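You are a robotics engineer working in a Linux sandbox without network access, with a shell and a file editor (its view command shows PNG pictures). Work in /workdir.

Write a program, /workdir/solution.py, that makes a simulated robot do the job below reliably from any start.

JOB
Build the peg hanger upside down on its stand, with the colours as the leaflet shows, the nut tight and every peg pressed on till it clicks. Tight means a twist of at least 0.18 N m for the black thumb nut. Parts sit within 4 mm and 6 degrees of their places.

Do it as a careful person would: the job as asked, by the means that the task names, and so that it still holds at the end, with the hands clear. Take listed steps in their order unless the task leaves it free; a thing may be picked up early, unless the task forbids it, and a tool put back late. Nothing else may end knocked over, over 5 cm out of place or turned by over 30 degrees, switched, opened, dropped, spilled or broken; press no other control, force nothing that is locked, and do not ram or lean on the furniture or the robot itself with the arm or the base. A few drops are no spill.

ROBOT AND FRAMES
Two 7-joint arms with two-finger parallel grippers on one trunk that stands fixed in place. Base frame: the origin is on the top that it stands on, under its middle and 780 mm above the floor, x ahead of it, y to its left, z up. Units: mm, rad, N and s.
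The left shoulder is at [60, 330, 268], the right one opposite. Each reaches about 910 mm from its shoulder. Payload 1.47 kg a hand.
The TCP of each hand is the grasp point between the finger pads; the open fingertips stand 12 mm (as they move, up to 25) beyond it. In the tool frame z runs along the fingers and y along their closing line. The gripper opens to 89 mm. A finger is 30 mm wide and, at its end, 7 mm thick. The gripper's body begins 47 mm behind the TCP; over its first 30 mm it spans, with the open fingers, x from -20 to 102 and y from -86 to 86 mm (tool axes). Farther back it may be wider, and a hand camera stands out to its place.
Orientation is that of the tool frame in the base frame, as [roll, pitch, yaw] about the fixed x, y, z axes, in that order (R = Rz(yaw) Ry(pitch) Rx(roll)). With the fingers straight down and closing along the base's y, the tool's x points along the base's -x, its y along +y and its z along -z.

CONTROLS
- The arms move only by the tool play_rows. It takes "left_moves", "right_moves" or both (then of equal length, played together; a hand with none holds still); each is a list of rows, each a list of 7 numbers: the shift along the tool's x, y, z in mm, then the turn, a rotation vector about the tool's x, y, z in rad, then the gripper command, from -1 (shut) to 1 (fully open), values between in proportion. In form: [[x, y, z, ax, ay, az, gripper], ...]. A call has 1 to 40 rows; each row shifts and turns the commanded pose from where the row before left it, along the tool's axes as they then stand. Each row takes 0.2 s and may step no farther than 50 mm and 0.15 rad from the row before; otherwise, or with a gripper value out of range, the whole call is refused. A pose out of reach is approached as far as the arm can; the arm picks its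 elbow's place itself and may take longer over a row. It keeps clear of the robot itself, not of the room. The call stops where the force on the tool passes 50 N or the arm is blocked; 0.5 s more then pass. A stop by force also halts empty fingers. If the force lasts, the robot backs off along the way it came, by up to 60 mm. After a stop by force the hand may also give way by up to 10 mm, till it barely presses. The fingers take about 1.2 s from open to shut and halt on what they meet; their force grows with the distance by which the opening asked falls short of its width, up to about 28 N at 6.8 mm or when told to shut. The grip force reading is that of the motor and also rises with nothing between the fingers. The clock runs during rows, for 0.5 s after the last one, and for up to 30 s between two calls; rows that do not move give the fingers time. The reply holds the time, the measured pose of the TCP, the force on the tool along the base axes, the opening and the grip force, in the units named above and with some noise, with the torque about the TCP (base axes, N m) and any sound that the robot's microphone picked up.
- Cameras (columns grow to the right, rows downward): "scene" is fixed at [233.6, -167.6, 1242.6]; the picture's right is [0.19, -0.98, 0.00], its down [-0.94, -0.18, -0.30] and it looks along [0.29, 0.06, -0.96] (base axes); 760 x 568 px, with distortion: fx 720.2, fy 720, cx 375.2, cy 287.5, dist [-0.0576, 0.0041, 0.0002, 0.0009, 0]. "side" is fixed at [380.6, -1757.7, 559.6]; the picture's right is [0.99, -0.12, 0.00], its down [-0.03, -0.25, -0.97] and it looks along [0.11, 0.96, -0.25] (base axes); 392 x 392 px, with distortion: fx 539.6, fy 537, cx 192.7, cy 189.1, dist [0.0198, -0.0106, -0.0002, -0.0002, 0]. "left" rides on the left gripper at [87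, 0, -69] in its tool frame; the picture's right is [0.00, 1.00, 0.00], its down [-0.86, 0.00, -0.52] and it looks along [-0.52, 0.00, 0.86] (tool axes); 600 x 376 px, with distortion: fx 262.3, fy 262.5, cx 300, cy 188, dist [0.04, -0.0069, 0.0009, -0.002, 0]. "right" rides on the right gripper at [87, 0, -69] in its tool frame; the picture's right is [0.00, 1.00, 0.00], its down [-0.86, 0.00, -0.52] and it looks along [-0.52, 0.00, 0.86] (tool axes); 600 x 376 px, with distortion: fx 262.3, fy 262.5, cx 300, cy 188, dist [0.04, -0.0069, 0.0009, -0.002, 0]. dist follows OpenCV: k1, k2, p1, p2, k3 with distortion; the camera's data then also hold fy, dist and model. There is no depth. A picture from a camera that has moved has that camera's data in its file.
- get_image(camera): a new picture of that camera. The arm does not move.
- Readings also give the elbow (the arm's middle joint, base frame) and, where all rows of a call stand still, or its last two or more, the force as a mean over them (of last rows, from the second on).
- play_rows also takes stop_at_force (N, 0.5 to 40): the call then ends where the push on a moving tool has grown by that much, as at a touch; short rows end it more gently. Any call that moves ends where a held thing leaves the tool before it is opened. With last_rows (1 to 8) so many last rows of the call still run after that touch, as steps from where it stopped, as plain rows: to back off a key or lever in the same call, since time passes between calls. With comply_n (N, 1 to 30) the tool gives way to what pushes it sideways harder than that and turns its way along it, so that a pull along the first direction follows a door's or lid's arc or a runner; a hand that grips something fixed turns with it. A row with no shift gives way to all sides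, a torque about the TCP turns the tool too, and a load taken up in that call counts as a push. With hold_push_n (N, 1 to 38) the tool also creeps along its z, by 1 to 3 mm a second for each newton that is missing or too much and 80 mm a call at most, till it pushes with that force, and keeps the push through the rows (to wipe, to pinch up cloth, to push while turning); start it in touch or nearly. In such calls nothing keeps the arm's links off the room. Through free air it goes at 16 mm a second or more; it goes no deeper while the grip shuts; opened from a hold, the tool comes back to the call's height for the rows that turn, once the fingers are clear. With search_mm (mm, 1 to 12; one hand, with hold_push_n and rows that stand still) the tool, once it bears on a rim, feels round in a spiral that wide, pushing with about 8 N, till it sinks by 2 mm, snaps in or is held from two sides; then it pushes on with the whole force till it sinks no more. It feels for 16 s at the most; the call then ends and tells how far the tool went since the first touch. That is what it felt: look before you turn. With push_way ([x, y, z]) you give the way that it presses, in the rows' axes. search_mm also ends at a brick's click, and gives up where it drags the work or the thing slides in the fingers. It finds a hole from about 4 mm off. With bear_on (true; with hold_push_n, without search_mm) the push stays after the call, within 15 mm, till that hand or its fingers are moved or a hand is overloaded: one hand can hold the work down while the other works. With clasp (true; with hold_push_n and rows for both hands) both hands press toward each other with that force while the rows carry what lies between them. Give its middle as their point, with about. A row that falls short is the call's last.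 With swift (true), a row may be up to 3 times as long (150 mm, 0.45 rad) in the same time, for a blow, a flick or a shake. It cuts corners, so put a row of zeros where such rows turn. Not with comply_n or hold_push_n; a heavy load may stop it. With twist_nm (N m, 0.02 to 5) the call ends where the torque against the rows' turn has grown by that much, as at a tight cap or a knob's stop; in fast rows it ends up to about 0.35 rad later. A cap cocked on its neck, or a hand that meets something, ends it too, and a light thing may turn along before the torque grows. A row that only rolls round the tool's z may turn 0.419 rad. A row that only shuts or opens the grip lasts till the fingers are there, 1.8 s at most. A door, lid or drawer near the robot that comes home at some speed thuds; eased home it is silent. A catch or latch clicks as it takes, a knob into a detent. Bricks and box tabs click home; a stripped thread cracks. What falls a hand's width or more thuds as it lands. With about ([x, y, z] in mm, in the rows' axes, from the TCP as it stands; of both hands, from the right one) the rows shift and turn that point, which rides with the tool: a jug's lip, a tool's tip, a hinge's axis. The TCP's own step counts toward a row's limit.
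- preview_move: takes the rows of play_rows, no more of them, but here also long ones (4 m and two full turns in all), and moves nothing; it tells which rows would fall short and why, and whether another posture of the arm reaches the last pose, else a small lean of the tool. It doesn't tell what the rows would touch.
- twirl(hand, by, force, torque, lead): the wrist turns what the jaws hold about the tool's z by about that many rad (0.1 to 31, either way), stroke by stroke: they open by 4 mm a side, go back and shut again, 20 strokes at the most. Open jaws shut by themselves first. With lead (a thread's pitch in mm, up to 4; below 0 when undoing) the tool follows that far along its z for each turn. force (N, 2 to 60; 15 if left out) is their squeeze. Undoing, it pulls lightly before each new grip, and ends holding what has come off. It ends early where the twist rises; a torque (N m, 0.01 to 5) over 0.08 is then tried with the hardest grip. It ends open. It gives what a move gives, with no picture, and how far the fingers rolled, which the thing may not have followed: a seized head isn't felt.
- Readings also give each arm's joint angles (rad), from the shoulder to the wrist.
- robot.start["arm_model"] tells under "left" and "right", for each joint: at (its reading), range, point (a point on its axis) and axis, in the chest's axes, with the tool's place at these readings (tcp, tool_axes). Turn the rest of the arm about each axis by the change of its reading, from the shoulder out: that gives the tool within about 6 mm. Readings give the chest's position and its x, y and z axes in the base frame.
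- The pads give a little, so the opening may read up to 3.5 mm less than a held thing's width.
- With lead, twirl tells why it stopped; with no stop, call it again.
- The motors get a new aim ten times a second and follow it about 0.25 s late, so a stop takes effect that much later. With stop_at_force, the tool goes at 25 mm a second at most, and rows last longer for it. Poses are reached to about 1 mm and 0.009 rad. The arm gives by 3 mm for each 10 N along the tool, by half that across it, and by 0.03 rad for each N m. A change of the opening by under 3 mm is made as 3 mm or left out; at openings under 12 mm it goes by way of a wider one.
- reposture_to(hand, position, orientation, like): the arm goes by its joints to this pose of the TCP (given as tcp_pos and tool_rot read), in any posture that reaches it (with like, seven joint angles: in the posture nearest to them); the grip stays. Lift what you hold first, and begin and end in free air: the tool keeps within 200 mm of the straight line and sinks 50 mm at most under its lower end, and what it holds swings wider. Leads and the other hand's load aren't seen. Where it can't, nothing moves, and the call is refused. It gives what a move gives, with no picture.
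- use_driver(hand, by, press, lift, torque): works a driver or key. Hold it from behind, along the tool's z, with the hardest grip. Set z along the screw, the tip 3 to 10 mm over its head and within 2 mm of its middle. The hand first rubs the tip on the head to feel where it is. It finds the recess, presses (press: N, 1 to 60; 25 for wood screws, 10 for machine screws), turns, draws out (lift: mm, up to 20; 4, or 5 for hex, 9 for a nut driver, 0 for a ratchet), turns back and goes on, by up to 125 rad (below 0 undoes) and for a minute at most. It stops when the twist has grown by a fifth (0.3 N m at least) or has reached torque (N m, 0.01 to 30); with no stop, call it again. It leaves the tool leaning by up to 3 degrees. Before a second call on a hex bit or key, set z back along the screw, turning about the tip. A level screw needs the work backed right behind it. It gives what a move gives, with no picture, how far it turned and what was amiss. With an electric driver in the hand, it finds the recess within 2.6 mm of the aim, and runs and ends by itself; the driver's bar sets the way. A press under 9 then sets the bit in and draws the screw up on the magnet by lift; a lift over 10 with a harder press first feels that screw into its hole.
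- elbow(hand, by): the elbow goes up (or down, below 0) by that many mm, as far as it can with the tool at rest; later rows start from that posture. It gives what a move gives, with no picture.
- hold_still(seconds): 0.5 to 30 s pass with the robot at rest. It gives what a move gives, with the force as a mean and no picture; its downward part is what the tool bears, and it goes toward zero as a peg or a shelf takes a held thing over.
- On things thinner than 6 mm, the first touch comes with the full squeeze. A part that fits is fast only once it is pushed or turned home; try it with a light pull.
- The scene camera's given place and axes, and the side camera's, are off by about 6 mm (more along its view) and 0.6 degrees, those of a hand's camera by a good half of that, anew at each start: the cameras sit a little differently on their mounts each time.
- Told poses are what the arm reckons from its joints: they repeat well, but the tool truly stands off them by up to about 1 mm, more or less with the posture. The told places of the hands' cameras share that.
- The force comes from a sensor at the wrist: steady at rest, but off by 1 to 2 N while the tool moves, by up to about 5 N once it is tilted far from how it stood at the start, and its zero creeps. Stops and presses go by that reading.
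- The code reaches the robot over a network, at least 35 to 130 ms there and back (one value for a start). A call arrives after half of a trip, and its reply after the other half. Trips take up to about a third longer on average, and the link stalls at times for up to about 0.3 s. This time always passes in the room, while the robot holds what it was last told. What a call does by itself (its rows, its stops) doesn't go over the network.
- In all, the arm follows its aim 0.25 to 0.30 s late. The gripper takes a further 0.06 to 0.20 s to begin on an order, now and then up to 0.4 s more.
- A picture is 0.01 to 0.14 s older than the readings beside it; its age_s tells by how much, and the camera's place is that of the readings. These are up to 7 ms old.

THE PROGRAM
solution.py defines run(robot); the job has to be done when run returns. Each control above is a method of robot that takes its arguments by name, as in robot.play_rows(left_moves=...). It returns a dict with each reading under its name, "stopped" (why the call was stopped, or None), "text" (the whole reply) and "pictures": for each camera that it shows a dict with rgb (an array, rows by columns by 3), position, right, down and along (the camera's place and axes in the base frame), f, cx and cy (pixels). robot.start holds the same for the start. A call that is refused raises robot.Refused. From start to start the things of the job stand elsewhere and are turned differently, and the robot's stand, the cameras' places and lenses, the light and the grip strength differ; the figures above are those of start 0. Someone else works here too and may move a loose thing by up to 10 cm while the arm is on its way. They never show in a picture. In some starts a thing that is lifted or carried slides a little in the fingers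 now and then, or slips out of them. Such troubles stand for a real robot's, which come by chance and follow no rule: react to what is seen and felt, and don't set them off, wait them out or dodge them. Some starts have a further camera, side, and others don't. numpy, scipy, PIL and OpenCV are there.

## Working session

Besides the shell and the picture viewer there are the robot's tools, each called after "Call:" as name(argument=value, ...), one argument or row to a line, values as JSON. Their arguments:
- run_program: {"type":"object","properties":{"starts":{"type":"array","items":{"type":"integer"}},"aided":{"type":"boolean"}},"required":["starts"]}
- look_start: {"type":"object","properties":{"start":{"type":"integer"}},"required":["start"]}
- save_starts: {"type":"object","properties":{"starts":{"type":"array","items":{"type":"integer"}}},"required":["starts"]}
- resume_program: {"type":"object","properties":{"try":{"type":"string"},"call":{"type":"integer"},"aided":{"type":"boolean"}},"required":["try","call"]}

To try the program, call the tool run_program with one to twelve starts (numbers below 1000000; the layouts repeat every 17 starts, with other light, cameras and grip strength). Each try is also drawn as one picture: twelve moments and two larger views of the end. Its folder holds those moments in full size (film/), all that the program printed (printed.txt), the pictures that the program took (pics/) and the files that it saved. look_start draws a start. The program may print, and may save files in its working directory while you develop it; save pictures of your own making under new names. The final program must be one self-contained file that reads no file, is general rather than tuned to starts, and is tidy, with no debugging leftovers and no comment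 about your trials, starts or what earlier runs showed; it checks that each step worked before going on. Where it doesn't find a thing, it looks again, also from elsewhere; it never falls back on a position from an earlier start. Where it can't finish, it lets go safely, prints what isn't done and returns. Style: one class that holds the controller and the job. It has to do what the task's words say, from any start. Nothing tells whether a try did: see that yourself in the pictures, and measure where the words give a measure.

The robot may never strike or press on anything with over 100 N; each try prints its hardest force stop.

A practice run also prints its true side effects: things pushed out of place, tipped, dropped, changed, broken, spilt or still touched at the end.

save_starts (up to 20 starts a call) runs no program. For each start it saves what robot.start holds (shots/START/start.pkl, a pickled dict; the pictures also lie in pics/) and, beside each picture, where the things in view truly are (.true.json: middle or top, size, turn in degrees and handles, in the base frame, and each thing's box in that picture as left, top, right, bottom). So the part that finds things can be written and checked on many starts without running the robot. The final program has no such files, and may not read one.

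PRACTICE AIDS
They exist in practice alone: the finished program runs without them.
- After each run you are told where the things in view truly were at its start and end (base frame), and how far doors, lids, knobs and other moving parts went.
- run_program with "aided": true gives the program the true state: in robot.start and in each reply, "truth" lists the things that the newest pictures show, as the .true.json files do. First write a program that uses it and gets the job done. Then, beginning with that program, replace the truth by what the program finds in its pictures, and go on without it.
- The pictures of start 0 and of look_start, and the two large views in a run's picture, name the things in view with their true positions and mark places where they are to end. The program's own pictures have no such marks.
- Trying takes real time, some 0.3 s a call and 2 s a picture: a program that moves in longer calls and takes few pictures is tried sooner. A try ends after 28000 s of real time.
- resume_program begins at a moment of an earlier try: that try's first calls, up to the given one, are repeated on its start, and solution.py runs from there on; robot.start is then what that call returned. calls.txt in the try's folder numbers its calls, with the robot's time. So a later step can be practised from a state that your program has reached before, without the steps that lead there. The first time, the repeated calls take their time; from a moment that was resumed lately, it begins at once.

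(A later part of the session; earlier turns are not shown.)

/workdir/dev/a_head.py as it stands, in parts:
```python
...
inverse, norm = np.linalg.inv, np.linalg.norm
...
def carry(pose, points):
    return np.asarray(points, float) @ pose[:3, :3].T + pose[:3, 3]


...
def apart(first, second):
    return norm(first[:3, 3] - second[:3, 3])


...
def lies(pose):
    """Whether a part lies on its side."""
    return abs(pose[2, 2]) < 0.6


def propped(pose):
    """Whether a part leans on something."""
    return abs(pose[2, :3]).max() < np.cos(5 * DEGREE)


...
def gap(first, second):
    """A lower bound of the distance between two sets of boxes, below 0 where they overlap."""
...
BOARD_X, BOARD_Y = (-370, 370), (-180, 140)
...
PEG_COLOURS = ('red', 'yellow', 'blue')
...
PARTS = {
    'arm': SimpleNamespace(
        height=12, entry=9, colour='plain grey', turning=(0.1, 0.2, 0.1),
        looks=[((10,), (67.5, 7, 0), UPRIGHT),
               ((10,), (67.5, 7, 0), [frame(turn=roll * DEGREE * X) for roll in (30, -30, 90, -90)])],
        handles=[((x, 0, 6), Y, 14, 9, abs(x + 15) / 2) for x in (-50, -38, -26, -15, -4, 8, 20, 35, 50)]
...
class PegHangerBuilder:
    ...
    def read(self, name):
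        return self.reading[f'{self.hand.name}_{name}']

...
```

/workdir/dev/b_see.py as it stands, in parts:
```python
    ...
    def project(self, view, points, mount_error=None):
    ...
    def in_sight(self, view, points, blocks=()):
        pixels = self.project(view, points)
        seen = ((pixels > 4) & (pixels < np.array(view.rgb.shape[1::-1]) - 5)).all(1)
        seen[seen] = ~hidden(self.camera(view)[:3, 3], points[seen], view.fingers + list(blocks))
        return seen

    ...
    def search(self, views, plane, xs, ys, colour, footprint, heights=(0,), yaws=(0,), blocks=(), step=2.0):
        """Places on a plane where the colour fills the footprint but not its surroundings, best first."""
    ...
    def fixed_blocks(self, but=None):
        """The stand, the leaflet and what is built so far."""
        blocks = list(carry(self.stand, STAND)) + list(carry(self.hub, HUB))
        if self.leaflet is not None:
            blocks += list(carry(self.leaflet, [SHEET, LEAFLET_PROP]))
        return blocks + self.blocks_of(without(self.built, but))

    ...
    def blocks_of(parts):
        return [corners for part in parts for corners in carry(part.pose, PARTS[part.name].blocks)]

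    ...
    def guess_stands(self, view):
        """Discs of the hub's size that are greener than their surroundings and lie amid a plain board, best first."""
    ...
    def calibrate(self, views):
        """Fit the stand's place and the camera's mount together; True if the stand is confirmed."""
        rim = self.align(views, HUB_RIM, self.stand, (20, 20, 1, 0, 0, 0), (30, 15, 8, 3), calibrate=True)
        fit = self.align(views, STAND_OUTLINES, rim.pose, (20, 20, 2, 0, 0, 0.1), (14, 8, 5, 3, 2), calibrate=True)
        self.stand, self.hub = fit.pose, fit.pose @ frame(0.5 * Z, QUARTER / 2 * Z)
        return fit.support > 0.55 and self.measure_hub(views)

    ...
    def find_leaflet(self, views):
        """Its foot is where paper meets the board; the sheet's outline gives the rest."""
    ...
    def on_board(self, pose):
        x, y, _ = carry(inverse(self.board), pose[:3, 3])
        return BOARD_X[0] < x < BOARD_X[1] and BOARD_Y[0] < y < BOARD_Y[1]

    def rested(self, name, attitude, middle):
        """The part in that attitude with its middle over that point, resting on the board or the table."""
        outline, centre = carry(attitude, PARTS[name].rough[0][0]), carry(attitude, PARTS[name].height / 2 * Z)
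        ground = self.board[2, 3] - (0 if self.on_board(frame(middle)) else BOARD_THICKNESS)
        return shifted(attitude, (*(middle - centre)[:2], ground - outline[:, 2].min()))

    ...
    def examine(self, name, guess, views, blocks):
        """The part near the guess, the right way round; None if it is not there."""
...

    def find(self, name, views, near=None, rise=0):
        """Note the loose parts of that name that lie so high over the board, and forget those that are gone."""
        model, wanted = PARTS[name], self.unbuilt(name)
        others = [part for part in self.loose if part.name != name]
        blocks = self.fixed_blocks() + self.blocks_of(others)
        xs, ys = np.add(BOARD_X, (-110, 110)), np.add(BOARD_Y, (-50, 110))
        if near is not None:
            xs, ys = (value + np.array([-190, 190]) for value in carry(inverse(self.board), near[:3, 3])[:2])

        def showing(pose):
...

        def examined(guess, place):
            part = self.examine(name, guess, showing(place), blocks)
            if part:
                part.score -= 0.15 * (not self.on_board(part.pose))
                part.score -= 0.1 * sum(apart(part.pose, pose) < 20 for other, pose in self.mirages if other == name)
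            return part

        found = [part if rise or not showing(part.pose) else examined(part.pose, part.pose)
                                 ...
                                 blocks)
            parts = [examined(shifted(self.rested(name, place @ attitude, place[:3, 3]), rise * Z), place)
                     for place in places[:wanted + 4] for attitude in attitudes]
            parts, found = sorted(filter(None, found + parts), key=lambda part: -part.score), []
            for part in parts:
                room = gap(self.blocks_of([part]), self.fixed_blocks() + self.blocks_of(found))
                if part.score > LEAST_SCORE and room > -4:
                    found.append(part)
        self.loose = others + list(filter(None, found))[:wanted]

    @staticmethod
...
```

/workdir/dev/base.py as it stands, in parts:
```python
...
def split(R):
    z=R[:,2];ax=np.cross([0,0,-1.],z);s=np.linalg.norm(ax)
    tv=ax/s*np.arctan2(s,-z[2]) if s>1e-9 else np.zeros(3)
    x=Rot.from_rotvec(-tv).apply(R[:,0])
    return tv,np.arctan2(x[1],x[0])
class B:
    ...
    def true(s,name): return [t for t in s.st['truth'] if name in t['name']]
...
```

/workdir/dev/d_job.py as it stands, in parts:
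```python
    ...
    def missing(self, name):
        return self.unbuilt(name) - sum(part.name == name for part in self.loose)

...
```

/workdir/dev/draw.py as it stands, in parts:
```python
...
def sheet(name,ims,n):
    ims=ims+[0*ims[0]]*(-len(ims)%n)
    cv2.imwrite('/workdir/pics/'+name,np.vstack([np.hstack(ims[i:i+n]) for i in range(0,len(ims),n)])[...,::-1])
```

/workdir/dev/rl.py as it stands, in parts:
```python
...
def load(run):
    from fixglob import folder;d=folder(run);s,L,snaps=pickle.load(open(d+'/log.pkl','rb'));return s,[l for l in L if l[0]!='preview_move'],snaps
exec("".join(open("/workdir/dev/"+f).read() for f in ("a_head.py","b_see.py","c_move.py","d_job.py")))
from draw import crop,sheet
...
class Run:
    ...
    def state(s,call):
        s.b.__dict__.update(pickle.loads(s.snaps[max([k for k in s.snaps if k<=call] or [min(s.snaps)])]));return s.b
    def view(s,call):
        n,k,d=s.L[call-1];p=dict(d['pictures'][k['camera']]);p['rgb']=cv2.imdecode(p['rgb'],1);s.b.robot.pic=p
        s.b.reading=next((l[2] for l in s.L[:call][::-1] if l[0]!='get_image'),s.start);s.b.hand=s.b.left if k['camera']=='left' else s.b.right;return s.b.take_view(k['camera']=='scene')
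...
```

```bash
cd /workdir/dev; head -60 ../runs/040_start1011/trace.txt | grep -v play_ | cut -c1-420; cat draw.py; awk '/> mount red/{f=1} f' ../runs/040_start1011/trace.txt | grep -v "play_\|elbow" | cut -c1-160 | tail -50
```

```text
> survey call 0
 > park call 0
  = travel T(540.0 399.9 407.9 y8.3 p0 r-0) -> True  pic 0 0.0s
 < park -> None  pic 0 0.0s
 = travel T(324.5 -244.2 245.9 y44.0 p10 r-0) -> True  pic 1 0.0s
 = travel T(615.6 64.7 209.7 y44.0 p25 r-0) -> True  pic 2 0.0s
 = travel T(320.6 -213.8 260.0 y-106.0 p0 r-0) -> True  pic 3 0.0s
 = travel T(435.1 -139.9 245.9 y35.2 p10 r-0) -> True  pic 4 0.0s
 = travel T(430.1 -125.6 229.8 y125.2 p15 r-0) -> True  pic 5 0.0s
 = travel T(555.4 -10.4 229.8 y-54.8 p15 r-0) -> True  pic 6 0.0s
 = travel T(468.9 2.4 160.0 y-104.8 p0 r-0) -> True  pic 7 0.0s
 = travel T(482.8 -11.6 145.0 y-54.8 p0 r-0) -> True  pic 8 0.0s
 = travel T(459.3 -110.6 145.0 y35.2 p0 r-0) -> True  pic 9 0.0s
 = travel T(435.6 -66.2 145.8 y35.2 p30 r-0) -> True  pic 10 0.0s
 = travel T(495.0 -44.2 145.0 y125.2 p0 r-0) -> True  pic 11 0.0s
 = measure_hub [11] -> True fit(P(489.9 -37.3 89.0 y89.8 t0.0) 0.82 n718) fit(P(489.9 -37.4 89.0 y89.8 t0.0) 0.80 n1326) pic 12 0.4s
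 = calibrate [11] -> True  pic 12 1.4s
 = find_leaflet [11] -> True  pic 12 0.3s
 = read_leaflet [11] -> [red yellow blue]  pic 12 0.1s
 = find arm -> None armP(331.0 -376.6 8.5 y123.6 t0.0)s1.05  armP(361.0 -255.1 8.3 y44.9 t0.0)s1.04  armP(410.5 -143.3 8.5 y-25.5 t0.0)s1.04  armP(241.6 -230.4 8.2 y-145.9 t0.0)s1.02  pic 12 3.3s
 = find disc -> None discP(432.9 -327.0 8.4 y44.8 t0.0)s0.96  pic 12 0.6s
 = find nut -> None nutP(488.7 -209.1 8.5 y44.8 t0.0)s0.90  pic 12 0.7s
 = find red -> None redP(439.4 -352.3 7.1 y-6.5 t90.0)s0.91  pic 12 5.4s
 = find yellow -> None yellowP(687.8 33.0 8.4 y42.0 t0.0)s1.02  yellowP(638.3 82.6 8.2 y46.3 t0.0)s0.97  yellowP(730.2 75.2 8.4 y42.6 t0.0)s0.96  yellowP(772.9 117.7 8.4 y43.8 t0.0)s0.94  pic 12 1.9s
 = find blue -> None blueP(723.3 167.3 8.4 y44.7 t0.0)s1.06  blueP(680.7 124.6 8.5 y46.8 t0.0)s1.00  blueP(589.1 132.3 8.4 y48.2 t0.0)s0.99  blueP(631.5 174.2 8.6 y48.0 t0.0)s0.96  pic 12 1.9s
< survey -> None  pic 12 16.5s
> match_hands call 29
 > park call 29
  = travel T(500.0 -530.1 407.9 y-24.4 p0 r-0) -> True  pic 12 0.0s
 < park -> None  pic 12 0.0s
 = travel T(364.8 -9.6 244.5 y-40.5 p10 r-0) -> True  pic 12 0.0s
 = travel T(376.8 0.1 228.5 y49.5 p15 r-0) -> True  pic 13 0.0s
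 = travel T(518.8 -94.8 228.5 y-130.5 p15 r-0) -> True  pic 14 0.0s
 = travel T(509.4 -7.3 173.4 y179.5 p0 r-0) -> True  pic 15 0.0s
 = travel T(499.9 -24.6 143.4 y-130.5 p0 r-0) -> True  pic 16 0.0s
import cv2,numpy as np
def crop(b,v,pose,outlines,carry,size=45,zoom=4,at=None,blocks=()):
    c=b.project(v,carry(pose,[at if at is not None else np.vstack([s for s,_ in outlines]).mean(0)]))[0]
    M=np.float32([[zoom,0,(size-c[0])*zoom],[0,zoom,(size-c[1])*zoom]])
    im=cv2.warpAffine(np.uint8(np.clip(255*(v.rgb/255)**0.75,0,255)),M,(2*size*zoom,)*2,flags=cv2.INTER_CUBIC)
    for s,_ in outlines:
        l=b.outline(v,pose,s,blocks)
        if l:
            for p in l[1]: cv2.circle(im,tuple(int(round(x)) for x in M@[*p,1]),1,(255,0,255),-1)
    return im
def sheet(name,ims,n):
    ims=ims+[0*ims[0]]*(-len(ims)%n)
    cv2.imwrite('/workdir/pics/'+name,np.vstack([np.hstack(ims[i:i+n]) for i in range(0,len(ims),n)])[...,::-1])
   = travel T(299.5 -508.5 183.9 y64.5 p20 r-0) -> True  pic 79 0.0s
   = find red -> None  pic 80 1.2s
   = travel T(615.0 -197.9 183.9 y109.2 p20 r-0) -> True  pic 80 0.0s
   = find red -> None redP(670.9 -127.7 7.0 y138.5 t90.0)s0.78  pic 81 2.3s
  < hunt -> None  pic 81 5.6s
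  > pick redP(670.9 -127.7 7.0 y138.5 t90.0)s0.78 [8] call 303
   = plan redP(670.9 -127.7 7.0 y138.5 t90.0)s0.78 -> None  pic 81 0.3s
   = plan redP(670.9 -127.7 7.0 y138.5 t90.0)s0.78 -> grasp(c215 o74 P(-18.0 3.7 30.0 y100.0 t90.0))  pic 81 0.1s
   = travel T(644.4 -143.7 89.0 y-44.6 p10 r-0) -> True  pic 81 0.0s
   = examine red -> None  pic 82 0.1s
   = find red -> None redP(608.3 -198.9 7.1 y-131.2 t90.0)s0.66  pic 82 0.7s
   = travel T(645.6 -293.4 183.9 y99.3 p20 r-0) -> True  pic 82 0.0s
   = find red -> None  pic 83 1.1s
  < pick -> False  pic 83 2.4s
  > hunt red T(645.2 -293.1 184.0 y99.2 p20 r-0) call 308
   = travel T(561.9 -248.5 183.9 y105.8 p20 r-0) -> True  pic 83 0.0s
   = find red -> None redP(599.4 -198.8 11.7 y133.1 t90.5)s0.74  pic 84 1.9s
   = travel T(635.5 -294.5 183.9 y99.3 p20 r-0) -> True  pic 84 0.0s
   = find red -> None  pic 85 1.4s
   = travel T(615.0 -197.9 183.9 y109.2 p20 r-0) -> True  pic 85 0.0s
   = find red -> None redP(599.8 -199.6 5.5 y-45.0 t90.0)s0.74  pic 86 2.3s
  < hunt -> None  pic 86 5.8s
  > pick redP(599.8 -199.6 5.5 y-45.0 t90.0)s0.74 [8] call 314
   = plan redP(599.8 -199.6 5.5 y-45.0 t90.0)s0.74 -> None  pic 86 0.3s
   = plan redP(599.8 -199.6 5.5 y-45.0 t90.0)s0.74 -> grasp(c215 o74 P(3.5 19.0 30.0 y10.0 t90.0))  pic 86 0.1s
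   = travel T(573.1 -215.3 88.5 y-45.0 p10 r0) -> True  pic 86 0.0s
   = examine red -> None  pic 87 0.0s
   = find red -> None  pic 87 0.6s
  < pick -> False  pic 87 1.0s
  > hunt red T(572.9 -215.4 88.5 y-45.2 p10 r-0) call 317
   = travel T(564.6 -246.0 183.9 y106.0 p20 r-0) -> True  pic 87 0.0s
   = find red -> None  pic 88 1.9s
   = travel T(615.0 -197.9 183.9 y109.2 p20 r-0) -> True  pic 88 0.0s
   = find red -> None redP(628.9 -170.1 7.1 y139.6 t90.0)s0.71  pic 89 2.3s
  < hunt -> None  pic 89 4.3s
  > pick redP(628.9 -170.1 7.1 y139.6 t90.0)s0.71 [8] call 321
   = plan redP(628.9 -170.1 7.1 y139.6 t90.0)s0.71 -> None  pic 89 0.3s
   = plan redP(628.9 -170.1 7.1 y139.6 t90.0)s0.71 -> grasp(c224 o74 P(-20.3 -4.0 30.0 y-118.0 t90.0))  pic 89 0.1s
   = travel T(630.8 -130.1 84.7 y-44.2 p28 r-0) -> True  pic 89 0.0s
   = examine red -> redP(632.6 -172.2 7.0 y-45.9 t90.0)s0.96  pic 90 0.1s
   = find arm -> None  pic 91 0.0s
   = find disc -> None  pic 91 0.0s
   = find nut -> None  pic 91 0.0s
   = find red -> None redP(633.6 -173.1 7.0 y148.6 t90.0)s0.78  pic 91 1.1s
   = find yellow -> None yellowP(687.8 33.0 8.4 y42.0 t0.0)s1.02  yellowP(638.3 82.6 8.2 y46.3 t0.0)s0.97  yellowP(730.2 75.2 8.4 y42.6 t0.0)s0.96  yellowP(772.
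   = find blue -> None blueP(723.3 167.3 8.4 y44.7 t0.0)s1.06  blueP(680.7 124.6 8.5 y46.8 t0.0)s1.00  blueP(589.1 132.3 8.4 y48.2 t0.0)s0.99  blueP(631.5 174.2
  < pick -> False  pic 91 1.6s
> park call 332
 = travel T(500.0 -530.1 407.9 y-24.4 p0 r-0) -> True  pic 91 0.0s
< park -> None  pic 91 0.0s
```

```bash
cd /workdir/dev; cat > r1.py <<'E'
from rl import *
R=Run('040_start1011');b=R.state(60)
vs=[R.view(c) for c in R.pics[1:12]]
ims=[np.uint8(v.rgb) for v in (vs[0],vs[1],vs[2],vs[3])]+[np.uint8(R.view(R.pics[k]).rgb) for k in (55,60)]
sheet('c12_a.png',ims,2)
print(b.wood)
E
python r1.py
```

```text
{'right': array([ 0.18, -0.29,  5.12], dtype=float32), 'left': array([ 0.17, -0.29,  5.19], dtype=float32)}
```

View /workdir/pics/c12_a.png

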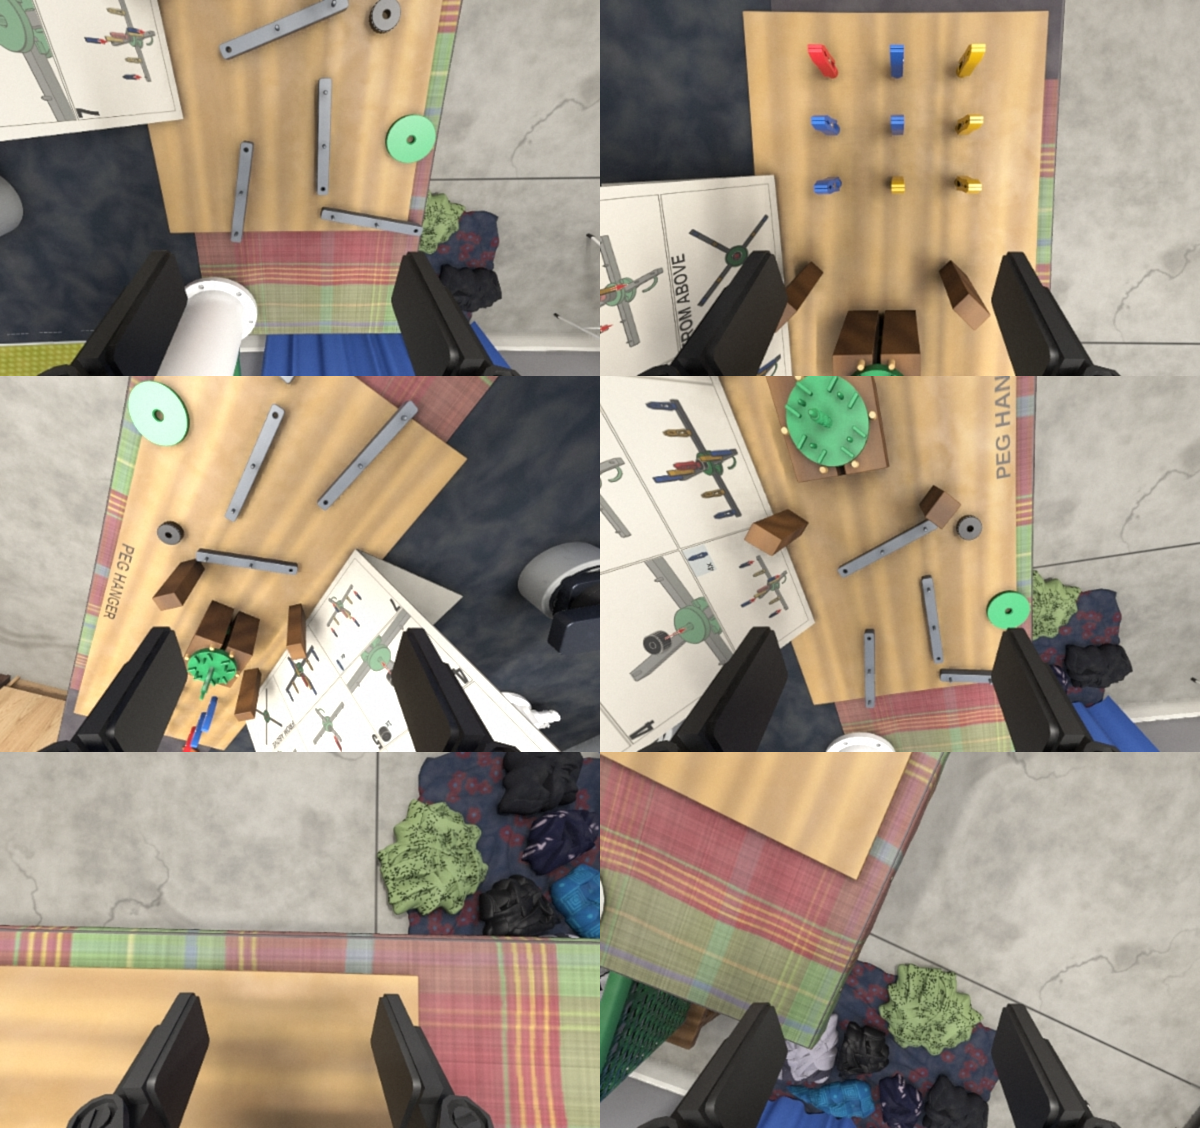

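```bash
cd /workdir/dev; ls ../runs | wc -l; ls ../runs/*/log.pkl | sed 's/.*runs\///; s/_start.*//' | uniq -c | tr '\n' ' '; ls ../shots | head -3; ls ../shots/0 ../shots/0/pics; python - <<'E'
import json
t=json.load(open('/workdir/shots/0/pics/000_scene.true.json'))
print(type(t), (t if isinstance(t,list) else t)[:2] if isinstance(t,list) else list(t.keys()))
E
ls ../runs/040_start1011; cat ../runs/040_start1011/printed.txt
```

```text
136
      1 004       1 005       1 006       1 007       1 008       1 009       9 010       8 011       1 013       1 014       1 015       1 016       2 017       1 018       3 019       1 020       6 021       1 022       8 023       6 024       6 025       6 026      12 027      12 031       1 032       1 033       1 034       1 035      12 036       1 037      12 038       1 039      12 040 0
1
10
../shots/0:
pics
start.pkl

../shots/0/pics:
000_left.json
000_left.png
000_left.true.json
000_right.json
000_right.png
000_right.true.json
000_scene.json
000_scene.png
000_scene.true.json
000_side.json
000_side.png
000_side.true.json
<class 'dict'> ['time_s', 'things']
calls.txt
film
film.png
log.pkl
pics
printed.txt
solution.py
trace.txt
Stopped: the red part could not be picked up.
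Not done: 1 x red not mounted, 4 x yellow not mounted, 4 x blue not mounted, arms not lined up.
calls 333 pics 91 time 910.6 cpu 90
```

```bash
cd /workdir/dev; cat > r2.py <<'E'
from rl import *
import json,os,re
def truth(start):
    T=[]
    for s in [s for s in list(range(17))+list(range(200,260)) if s%17==start%17][:1]:
        for cam in ('scene','side','left','right'):
            f='/workdir/shots/%d/pics/000_%s.true.json'%(s,cam)
            if os.path.exists(f): T+=json.load(open(f))['things']
    return T
runs=sorted(os.path.basename(os.path.dirname(p)) for p in glob.glob('/workdir/runs/0[234]*/log.pkl'))
seen=set();todo=[]
for r in runs[::-1]:
    s=int(r.split('start')[1])
    if s in seen: continue
    st,L,sn=load(r)
    if st['time']>1: continue
    seen.add(s);todo.append(r)
part=int(sys.argv[1]);out=[]
for r in todo[part::2]:
    try:
        R=Run(r);b=R.b;s=int(r.split('start')[1])
        b.hand=b.right
        b.stand=b.hub=b.guess_stands(R.view(R.pics[0]))[0];b.wood={}
        calls=[c for c in R.pics[1:12] if R.L[c-1][1]['camera']=='right']
        views=[R.view(c) for c in calls]
        if not (b.calibrate(views) and b.find_leaflet(views)): print(r,'no cal');continue
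    except Exception as e: print(r,'err',e);continue
    T=truth(s);b.needed.update(red=1,yellow=4,blue=4)
    for name in b.needed:
        model=PARTS[name];blocks=b.fixed_blocks()+b.blocks_of(b.loose)
        xs, ys = np.add(BOARD_X, (-110, 110)), np.add(BOARD_Y, (-50, 110))
        def showing(pose):
            close = sorted(views, key=lambda view: apart(view.pose, pose))
            return [view for view in close if b.in_sight(view, carry(pose, [10 * Z]), blocks)[0]][:4]
        tt=[np.array(t['centre']) for t in T if (' '+name+' ' in ' '+t['name']+' ') and ('swivel' in t['name'] or name not in PEG_COLOURS)]
        C=[]
        for li,(heights, footprint, attitudes) in enumerate(model.looks):
            yaws = np.radians(np.arange(0, 180, 4)) if footprint[0] > footprint[1] else (0,)
            for place in b.search(views, b.board, xs, ys, model.colour, footprint, heights, yaws, blocks)[:b.needed[name]+4]:
                for att in attitudes:
                    p=b.examine(name,b.rested(name,place@att,place[:3,3]),showing(place),blocks)
                    if p:
                        c=carry(p.pose,model.height/2*Z);d=min(norm((t-c)[:2]) for t in tt)
                        C.append(p);out.append((r,name,li,p.score,b.on_board(p.pose),d,len(p.views),lies(p.pose),propped(p.pose),c,gap(b.blocks_of([p]),b.fixed_blocks())))
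        keep=[]
        for p in sorted(C,key=lambda p:-p.score):
            if min(norm((t-carry(p.pose,model.height/2*Z))[:2]) for t in tt)<6 and all(apart(p.pose,q.pose)>10 for q in keep): keep.append(p)
        b.loose+=keep
    print(r,flush=True)
    pickle.dump(out,open('r2_%d.pkl'%part,'wb'))
E
export OMP_NUM_THREADS=1 OPENBLAS_NUM_THREADS=1; (python r2.py 0 > r2_0.txt 2>&1 &  python r2.py 1 > r2_1.txt 2>&1; wait); cat r2_0.txt r2_1.txt | tr '\n' ' '
```

```text
Still running in the background as job /tmp/bash_jobs.1000/b0c48bc6b8dd (pid 15856).
```

```bash
cd /workdir/dev; cat /tmp/bash_jobs.1000/b0c48bc6b8dd/stdout | cut -c1-1500; cat > r3.py <<'E'
import pickle,numpy as np,collections
out=pickle.load(open('r2_0.pkl','rb'))+pickle.load(open('r2_1.pkl','rb'))
print(len({o[0] for o in out}),'surveys')
for name in ('arm','disc','nut','red','yellow','blue'):
    real=collections.defaultdict(list)
    for o in out:
        if o[1]==name and o[5]<6: real[(o[0],tuple((o[9][:2]/25).round()))].append(o)
    best={}
    for k,v in real.items():
        o=max(v,key=lambda o:o[3]); key=next((q for q in best if q[0]==k[0] and np.linalg.norm(best[q][9]-o[9])<15),k)
        if key not in best or best[key][3]<o[3]: best[key]=o
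    B=list(best.values())
    print(name,'real n',len(B),'on',np.percentile([o[3] for o in B if o[4]],[0,2,10,50]).round(2),'off',sorted(round(o[3],2) for o in B if not o[4]),'look1',[(o[0][4:],round(o[3],2)) for o in B if o[2]][:8])
    for on in (True,False):
        ph={}
        for o in out:
            if o[1]==name and o[5]>(70 if name=='arm' else 35) and o[4]==on and o[10]>-4 and o[3]>ph.get(o[0],(0,))[0]: ph[o[0]]=(round(o[3],2),o[2],o[6],o[9].round().tolist())
        print('   phantom on' if on else '   phantom off',len(ph),[(k[9:],*v) for k,v in sorted(ph.items(),key=lambda kv:-kv[1][0])[:7]])
E
python r3.py
```

```text
040_start1011 040_start1009 040_start1007 040_start1005 040_start1003 040_start1001 038_start353 038_start338 038_start336 038_start332 038_start328 038_start324 036_start318 036_start316 036_start314 036_start311 036_start308 036_start306 031_start258 031_start242 031_start115 031_start113 031_start109 031_start100 027_start110 027_start107 027_start105 027_start102 026_start9 026_start16 026_start13 024_start3 023_start6 023_start2 023_start0 021_start1 040_start1010 040_start1008 040_start1006 040_start1004 040_start1002 040_start1000 038_start339 038_start337 038_start335 038_start330 038_start326 038_start323 036_start317 036_start315 036_start312 036_start310 036_start307 036_start116 031_start254 031_start226 031_start114 031_start112 031_start103 027_start111 027_start108 027_start106 027_start104 027_start101 026_start5 026_start15 026_start12 024_start11 023_start4 023_start10 021_start14 
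71 surveys
arm real n 284 on [0.96 0.98 0.99 1.02] off [np.float64(0.87), np.float64(0.89), np.float64(0.92)] look1 [('start1003', np.float64(1.05)), ('start1001', np.float64(0.99)), ('start353', np.float64(1.01)), ('start336', np.float64(1.02)), ('start328', np.float64(0.98)), ('start324', np.float64(0.98)), ('start109', np.float64(1.01)), ('start100', np.float64(1.04))]
   phantom on 0 []
   phantom off 2 [('106', np.float64(0.69), 1, 1, [880.0, 82.0, 9.0]), ('4', np.float64(0.65), 1, 1, [831.0, 163.0, 7.0])]
disc real n 71 on [0.76 0.9  0.94 1.02] off [np.float64(0.95), np.float64(0.95), np.float64(0.96), np.float64(0.98), np.float64(0.99)] look1 [('start1011', np.float64(0.97)), ('start1009', np.float64(0.97)), ('start1003', np.float64(1.03)), ('start1001', np.float64(0.99)), ('start353', np.float64(0.97)), ('start338', np.float64(1.0)), ('start324', np.float64(0.98)), ('start316', np.float64(0.93))]
   phantom on 0 []
   phantom off 20 [('103', np.float64(0.7), 1, 1, [389.0, -451.0, 13.0]), ('315', np.float64(0.69), 1, 1, [391.0, -448.0, 13.0]), ('1004', np.float64(0.68), 1, 1, [401.0, -440.0, 17.0]), ('324', np.float64(0.66), 1, 1, [382.0, -453.0, 13.0]), ('100', np.float64(0.66), 1, 1, [405.0, -441.0, 20.0]), ('307', np.float64(0.66), 1, 1, [409.0, -435.0, 21.0]), ('10', np.float64(0.66), 1, 1, [385.0, -454.0, 12.0])]
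nut real n 70 on [0.76 0.9  0.96 1.  ] off [np.float64(0.64), np.float64(0.67), np.float64(0.7), np.float64(0.86), np.float64(0.88), np.float64(0.88), np.float64(0.89)] look1 [('start1011', np.float64(0.93)), ('start1005', np.float64(1.04)), ('start1003', np.float64(0.76)), ('start1001', np.float64(1.0)), ('start338', np.float64(1.01)), ('start318', np.float64(0.98)), ('start314', np.float64(0.98)), ('start308', np.float64(1.06))]
   phantom on 0 []
   phantom off 2 [('1010', np.float64(0.75), 0, 4, [237.0, -327.0, 10.0]), ('330', np.float64(0.71), 0, 4, [238.0, -326.0, 10.0])]
red real n 71 on [0.83 0.86 0.89 0.95] off [] look1 []
   phantom on 0 []
   phantom off 69 [('1011', np.float64(1.06), 1, 1, [419.0, -374.0, 7.0]), ('318', np.float64(1.06), 1, 1, [419.0, -375.0, 8.0]), ('104', np.float64(1.06), 1, 1, [418.0, -376.0, 6.0]), ('12', np.float64(1.06), 1, 1, [419.0, -376.0, 7.0]), ('353', np.float64(1.03), 1, 1, [419.0, -375.0, 8.0]), ('336', np.float64(1.03), 1, 1, [420.0, -374.0, 8.0]), ('308', np.float64(1.03), 1, 1, [418.0, -376.0, 7.0])]
yellow real n 284 on [0.83 0.88 0.92 0.98] off [] look1 []
   phantom on 12 [('316', np.float64(0.9), 0, 1, [801.0, 143.0, 38.0]), ('116', np.float64(0.87), 0, 1, [801.0, 141.0, 39.0]), ('306', np.float64(0.86), 0, 1, [802.0, 144.0, 38.0]), ('102', np.float64(0.85), 0, 1, [801.0, 145.0, 39.0]), ('1', np.float64(0.79), 0, 1, [802.0, 142.0, 40.0]), ('101', np.float64(0.79), 0, 1, [803.0, 144.0, 36.0]), ('258', np.float64(0.77), 0, 1, [805.0, 147.0, 39.0])]
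   phantom off 23 [('323', np.float64(0.9), 1, 1, [863.0, 167.0, 8.0]), ('1005', np.float64(0.88), 1, 1, [865.0, 170.0, 11.0]), ('1011', np.float64(0.86), 1, 1, [862.0, 170.0, 6.0]), ('1006', np.float64(0.86), 1, 1, [865.0, 168.0, 6.0]), ('5', np.float64(0.86), 1, 1, [861.0, 164.0, 5.0]), ('336', np.float64(0.85), 1, 1, [863.0, 168.0, 13.0]), ('110', np.float64(0.85), 1, 1, [866.0, 169.0, 10.0])]
blue real n 284 on [0.89 0.94 0.96 1.  ] off [] look1 []
   phantom on 42 [('258', np.float64(0.91), 1, 2, [682.0, 242.0, 15.0]), ('12', np.float64(0.91), 1, 2, [678.0, 238.0, 14.0]), ('308', np.float64(0.9), 1, 2, [684.0, 243.0, 15.0]), ('1001', np.float64(0.86), 1, 2, [682.0, 244.0, 14.0]), ('306', np.float64(0.86), 1, 2, [683.0, 243.0, 14.0]), ('330', np.float64(0.84), 1, 2, [677.0, 239.0, 17.0]), ('353', np.float64(0.83), 1, 2, [676.0, 237.0, 16.0])]
   phantom off 2 [('336', np.float64(0.71), 0, 1, [357.0, -439.0, 30.0]), ('5', np.float64(0.67), 0, 1, [356.0, -445.0, 29.0])]
```

```bash
cd /workdir/dev; cat > r4.py <<'E'
from rl import *
import collections
out=pickle.load(open('r2_0.pkl','rb'))+pickle.load(open('r2_1.pkl','rb'))
for name in ('red','yellow','blue'):
    M=[]
    for r in {o[0] for o in out}:
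        C=[o for o in out if o[0]==r and o[1]==name]
        real=[]
        for o in sorted([o for o in C if o[5]<6],key=lambda o:-o[3]):
            if all(norm(o[9]-q[9])>20 for q in real): real.append(o)
        ph=[o for o in C if o[5]>=6 and o[10]>-4 and all(norm((o[9]-q[9])[:2])>14 for q in real)]
        f=lambda o:o[3]-0.15*(not o[4])
        if ph: p=max(ph,key=f);M.append((round(min(o[3] for o in real)-f(p),2),r[9:],round(p[3],2),'lies' if p[7] else 'up','on' if p[4] else 'off',p[6],p[9].round().tolist()))
    print(name);[print('  ',m) for m in sorted(M)[:10]]
    print('  views of real',collections.Counter((tuple((o[9][:2]/20).round()*20),o[6]) for o in out if o[1]==name and o[5]<3 and not o[7]).most_common(10))
R=Run('036_start316');b=R.state(60)
vs=[R.view(c) for c in R.pics[1:20]]
ims=[]
for v in [vs[1]]+vs[11:18]:
    im=np.uint8(v.rgb).copy()
    for p in ((801,143,10),(801,143,68)):
        cv2.circle(im,tuple(int(x) for x in b.project(v,np.array([p],float))[0].clip(-999,999)),2,(255,0,255),-1)
    ims.append(im)
sheet('c12_b.png',ims,2)
E
python r4.py | sed 's/np.float64//g'
```

```text
red
   ((-0.02), '1011', (1.06), 'lies', 'off', 1, [419.0, -374.0, 7.0])
   ((-0.01), '308', (1.03), 'lies', 'off', 1, [418.0, -376.0, 7.0])
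   ((-0.0), '318', (1.06), 'lies', 'off', 1, [419.0, -375.0, 8.0])
   ((0.02), '1007', (0.99), 'lies', 'off', 1, [419.0, -376.0, 7.0])
   ((0.02), '12', (1.06), 'lies', 'off', 1, [419.0, -376.0, 7.0])
   ((0.03), '115', (1.03), 'lies', 'off', 1, [418.0, -375.0, 7.0])
   ((0.03), '353', (1.03), 'lies', 'off', 1, [419.0, -375.0, 8.0])
   ((0.04), '226', (0.98), 'lies', 'off', 1, [418.0, -377.0, 6.0])
   ((0.05), '1004', (1.03), 'lies', 'off', 1, [418.0, -375.0, 7.0])
   ((0.06), '104', (1.06), 'lies', 'off', 1, [418.0, -376.0, 6.0])
  views of real [((((680.0), (220.0)), 4), 52), ((((680.0), (220.0)), 3), 32), ((((680.0), (220.0)), 2), 1)]
yellow
   ((0.03), '14', (0.92), 'up', 'on', 1, [797.0, 141.0, 39.0])
   ((0.04), '102', (0.85), 'up', 'on', 1, [801.0, 145.0, 39.0])
   ((0.06), '316', (0.9), 'up', 'on', 1, [801.0, 143.0, 38.0])
   ((0.07), '101', (0.89), 'up', 'on', 1, [791.0, 132.0, 36.0])
   ((0.08), '116', (0.87), 'up', 'on', 1, [801.0, 141.0, 39.0])
   ((0.08), '306', (0.86), 'up', 'on', 1, [802.0, 144.0, 38.0])
   ((0.1), '1', (0.79), 'up', 'on', 1, [802.0, 142.0, 40.0])
   ((0.1), '258', (0.77), 'up', 'on', 1, [805.0, 147.0, 39.0])
   ((0.17), '1005', (0.88), 'lies', 'off', 1, [865.0, 170.0, 11.0])
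   ((0.17), '339', (0.73), 'up', 'on', 1, [826.0, 144.0, 39.0])
  views of real [((((640.0), (80.0)), 4), 67), ((((780.0), (120.0)), 3), 66), ((((680.0), (40.0)), 4), 64), ((((740.0), (80.0)), 3), 62), ((((780.0), (120.0)), 2), 17), ((((740.0), (80.0)), 4), 8), ((((700.0), (40.0)), 4), 6), ((((640.0), (80.0)), 3), 4), ((((720.0), (80.0)), 3), 3), ((((740.0), (80.0)), 2), 2)]
blue
   ((0.04), '306', (0.9), 'lies', 'on', 1, [740.0, 192.0, 14.0])
   ((0.05), '258', (0.91), 'lies', 'on', 2, [682.0, 242.0, 15.0])
   ((0.05), '308', (0.9), 'lies', 'on', 2, [684.0, 243.0, 15.0])
   ((0.07), '12', (0.91), 'lies', 'on', 2, [678.0, 238.0, 14.0])
   ((0.08), '1005', (0.9), 'lies', 'on', 1, [738.0, 187.0, 14.0])
   ((0.09), '1001', (0.86), 'lies', 'on', 2, [682.0, 244.0, 14.0])
   ((0.11), '101', (0.87), 'lies', 'on', 1, [739.0, 189.0, 12.0])
   ((0.11), '113', (0.83), 'lies', 'on', 2, [675.0, 237.0, 14.0])
   ((0.11), '330', (0.84), 'lies', 'on', 2, [677.0, 239.0, 17.0])
   ((0.12), '100', (0.8), 'lies', 'on', 2, [674.0, 239.0, 17.0])
  views of real [((((720.0), (160.0)), 2), 76), ((((640.0), (180.0)), 4), 66), ((((680.0), (120.0)), 2), 64), ((((600.0), (140.0)), 4), 51), ((((580.0), (140.0)), 4), 25), ((((680.0), (120.0)), 3), 7), ((((640.0), (180.0)), 3), 5), ((((600.0), (120.0)), 4), 3), ((((580.0), (140.0)), 3), 2)]
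```

View /workdir/pics/c12_b.png

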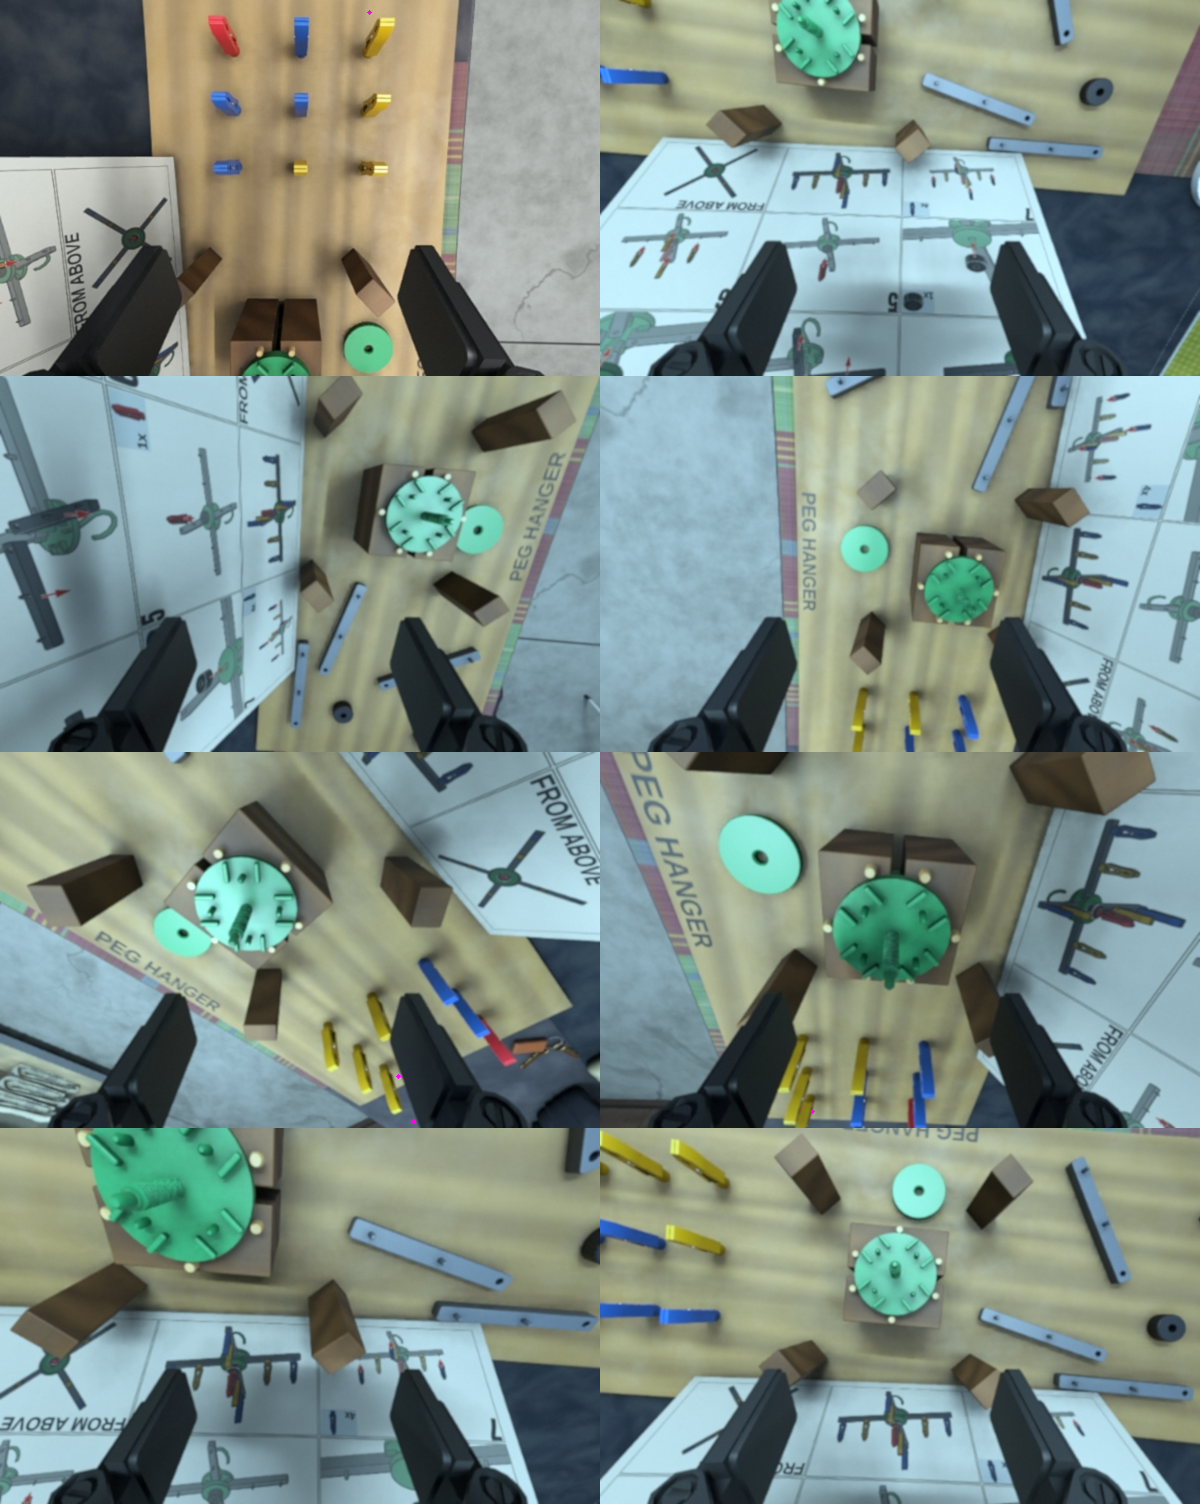

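```bash
cd /workdir/dev; cat ed.py; python - <<'E'
from ed import *
s=open('b_see.py').read()
old='''        def examined(guess, place):
            part = self.examine(name, guess, showing(place), blocks)
            if part:
                part.score -= 0.15 * (not self.on_board(part.pose))
                part.score -= 0.1 * sum(apart(part.pose, pose) < 20 for other, pose in self.mirages if other == name)
            return part
'''
new='''        def examined(guess, place):
            part = self.examine(name, guess, showing(place), blocks)
            if part:
                part.score -= 0.15 * (not self.on_board(part.pose)) + 0.1 * self.mirages_like(part)
            return part
'''
assert old in s;s=s.replace(old,new)
old='''        self.loose = others + list(filter(None, found))[:wanted]
'''
new='''        self.loose = others + sorted(filter(None, found), key=self.trust, reverse=True)[:wanted]
'''
assert old in s;s=s.replace(old,new)
old='''    def find(self, name, views, near=None, rise=0):
'''
new='''    def mirages_like(self, part):
        """How often a find has proved false at that spot or, for one beside the board, anywhere beside it."""
        return sum(apart(part.pose, pose) < 20 or not (self.on_board(part.pose) or self.on_board(pose))
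                   for name, pose in self.mirages if name == part.name)

    def trust(self, part):
        """A part's score, less for what it has in common with a mere pattern on the table."""
        return part.score - 0.15 * (len(part.views) == 1) - 0.1 * lies(part.pose) - 0.1 * (not self.on_board(part.pose))

'''+old
assert old in s;s=s.replace(old,new)
open('b_see.py','w').write(s)
E
awk 'length>120' b_see.py
cat > r5.py <<'E'
from rl import *
exec(open('r2.py').read().split("runs=sorted")[0].split("from rl import *")[1])
todo=[l.strip() for l in open('r2_%s.txt'%sys.argv[1])]
if len(sys.argv)>2: todo=[r for r in todo if r.split('start')[1] in sys.argv[2:]]
for r in todo:
    R=Run(r);b=R.b;s=int(r.split('start')[1]);b.hand=b.right
    b.stand=b.hub=b.guess_stands(R.view(R.pics[0]))[0];b.wood={}
    views=[R.view(c) for c in R.pics[1:12] if R.L[c-1][1]['camera']=='right']
    b.calibrate(views);b.find_leaflet(views);b.needed.update(red=1,yellow=4,blue=4);T=truth(s);bad=[]
    for name in b.needed:
        b.find(name,views)
        tt=[np.array(t['centre']) for t in T if (' '+name+' ' in ' '+t['name']+' ') and ('swivel' in t['name'] or name not in PEG_COLOURS)]
        for p in b.loose:
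            if p.name==name:
                c=carry(p.pose,PARTS[name].height/2*Z);d=min(norm((t-c)[:2]) for t in tt)
                if d>4: bad.append((name,c.round().tolist(),round(d,1),round(p.score,2)))
        if b.missing(name): bad.append((name,'missing'))
    print(r,bad,flush=True)
E
export OMP_NUM_THREADS=1 OPENBLAS_NUM_THREADS=1; (python r5.py 0 > r5_0.txt 2>&1 &  python r5.py 1 > r5_1.txt 2>&1; wait); cat r5_0.txt r5_1.txt | grep -v "\[\]$"; cat r5_?.txt | wc -l
```

```text
def sub(f,a,b):
    s=open(f).read(); assert s.count(a)==1,(f,a,s.count(a)); open(f,'w').write(s.replace(a,b))
def between(f,a,b,new):
    s=open(f).read(); i=s.index(a); j=s.index(b,i) if b else len(s); open(f,'w').write(s[:i]+new+s[j:])
040_start1009 [('disc', [390.0, -388.0, 18.0], np.float64(5.6), np.float64(0.97))]
040_start1003 [('nut', [320.0, -391.0, 18.0], np.float64(5.9), np.float64(0.76))]
036_start306 [('nut', 'missing')]
027_start102 [('nut', 'missing')]
023_start0 [('nut', [319.0, -393.0, 16.0], np.float64(4.2), np.float64(0.64))]
038_start323 [('nut', 'missing')]
036_start312 [('disc', [389.0, -387.0, 22.0], np.float64(6.6), np.float64(0.97))]
027_start108 [('disc', [389.0, -389.0, 19.0], np.float64(5.3), np.float64(0.94))]
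71
```

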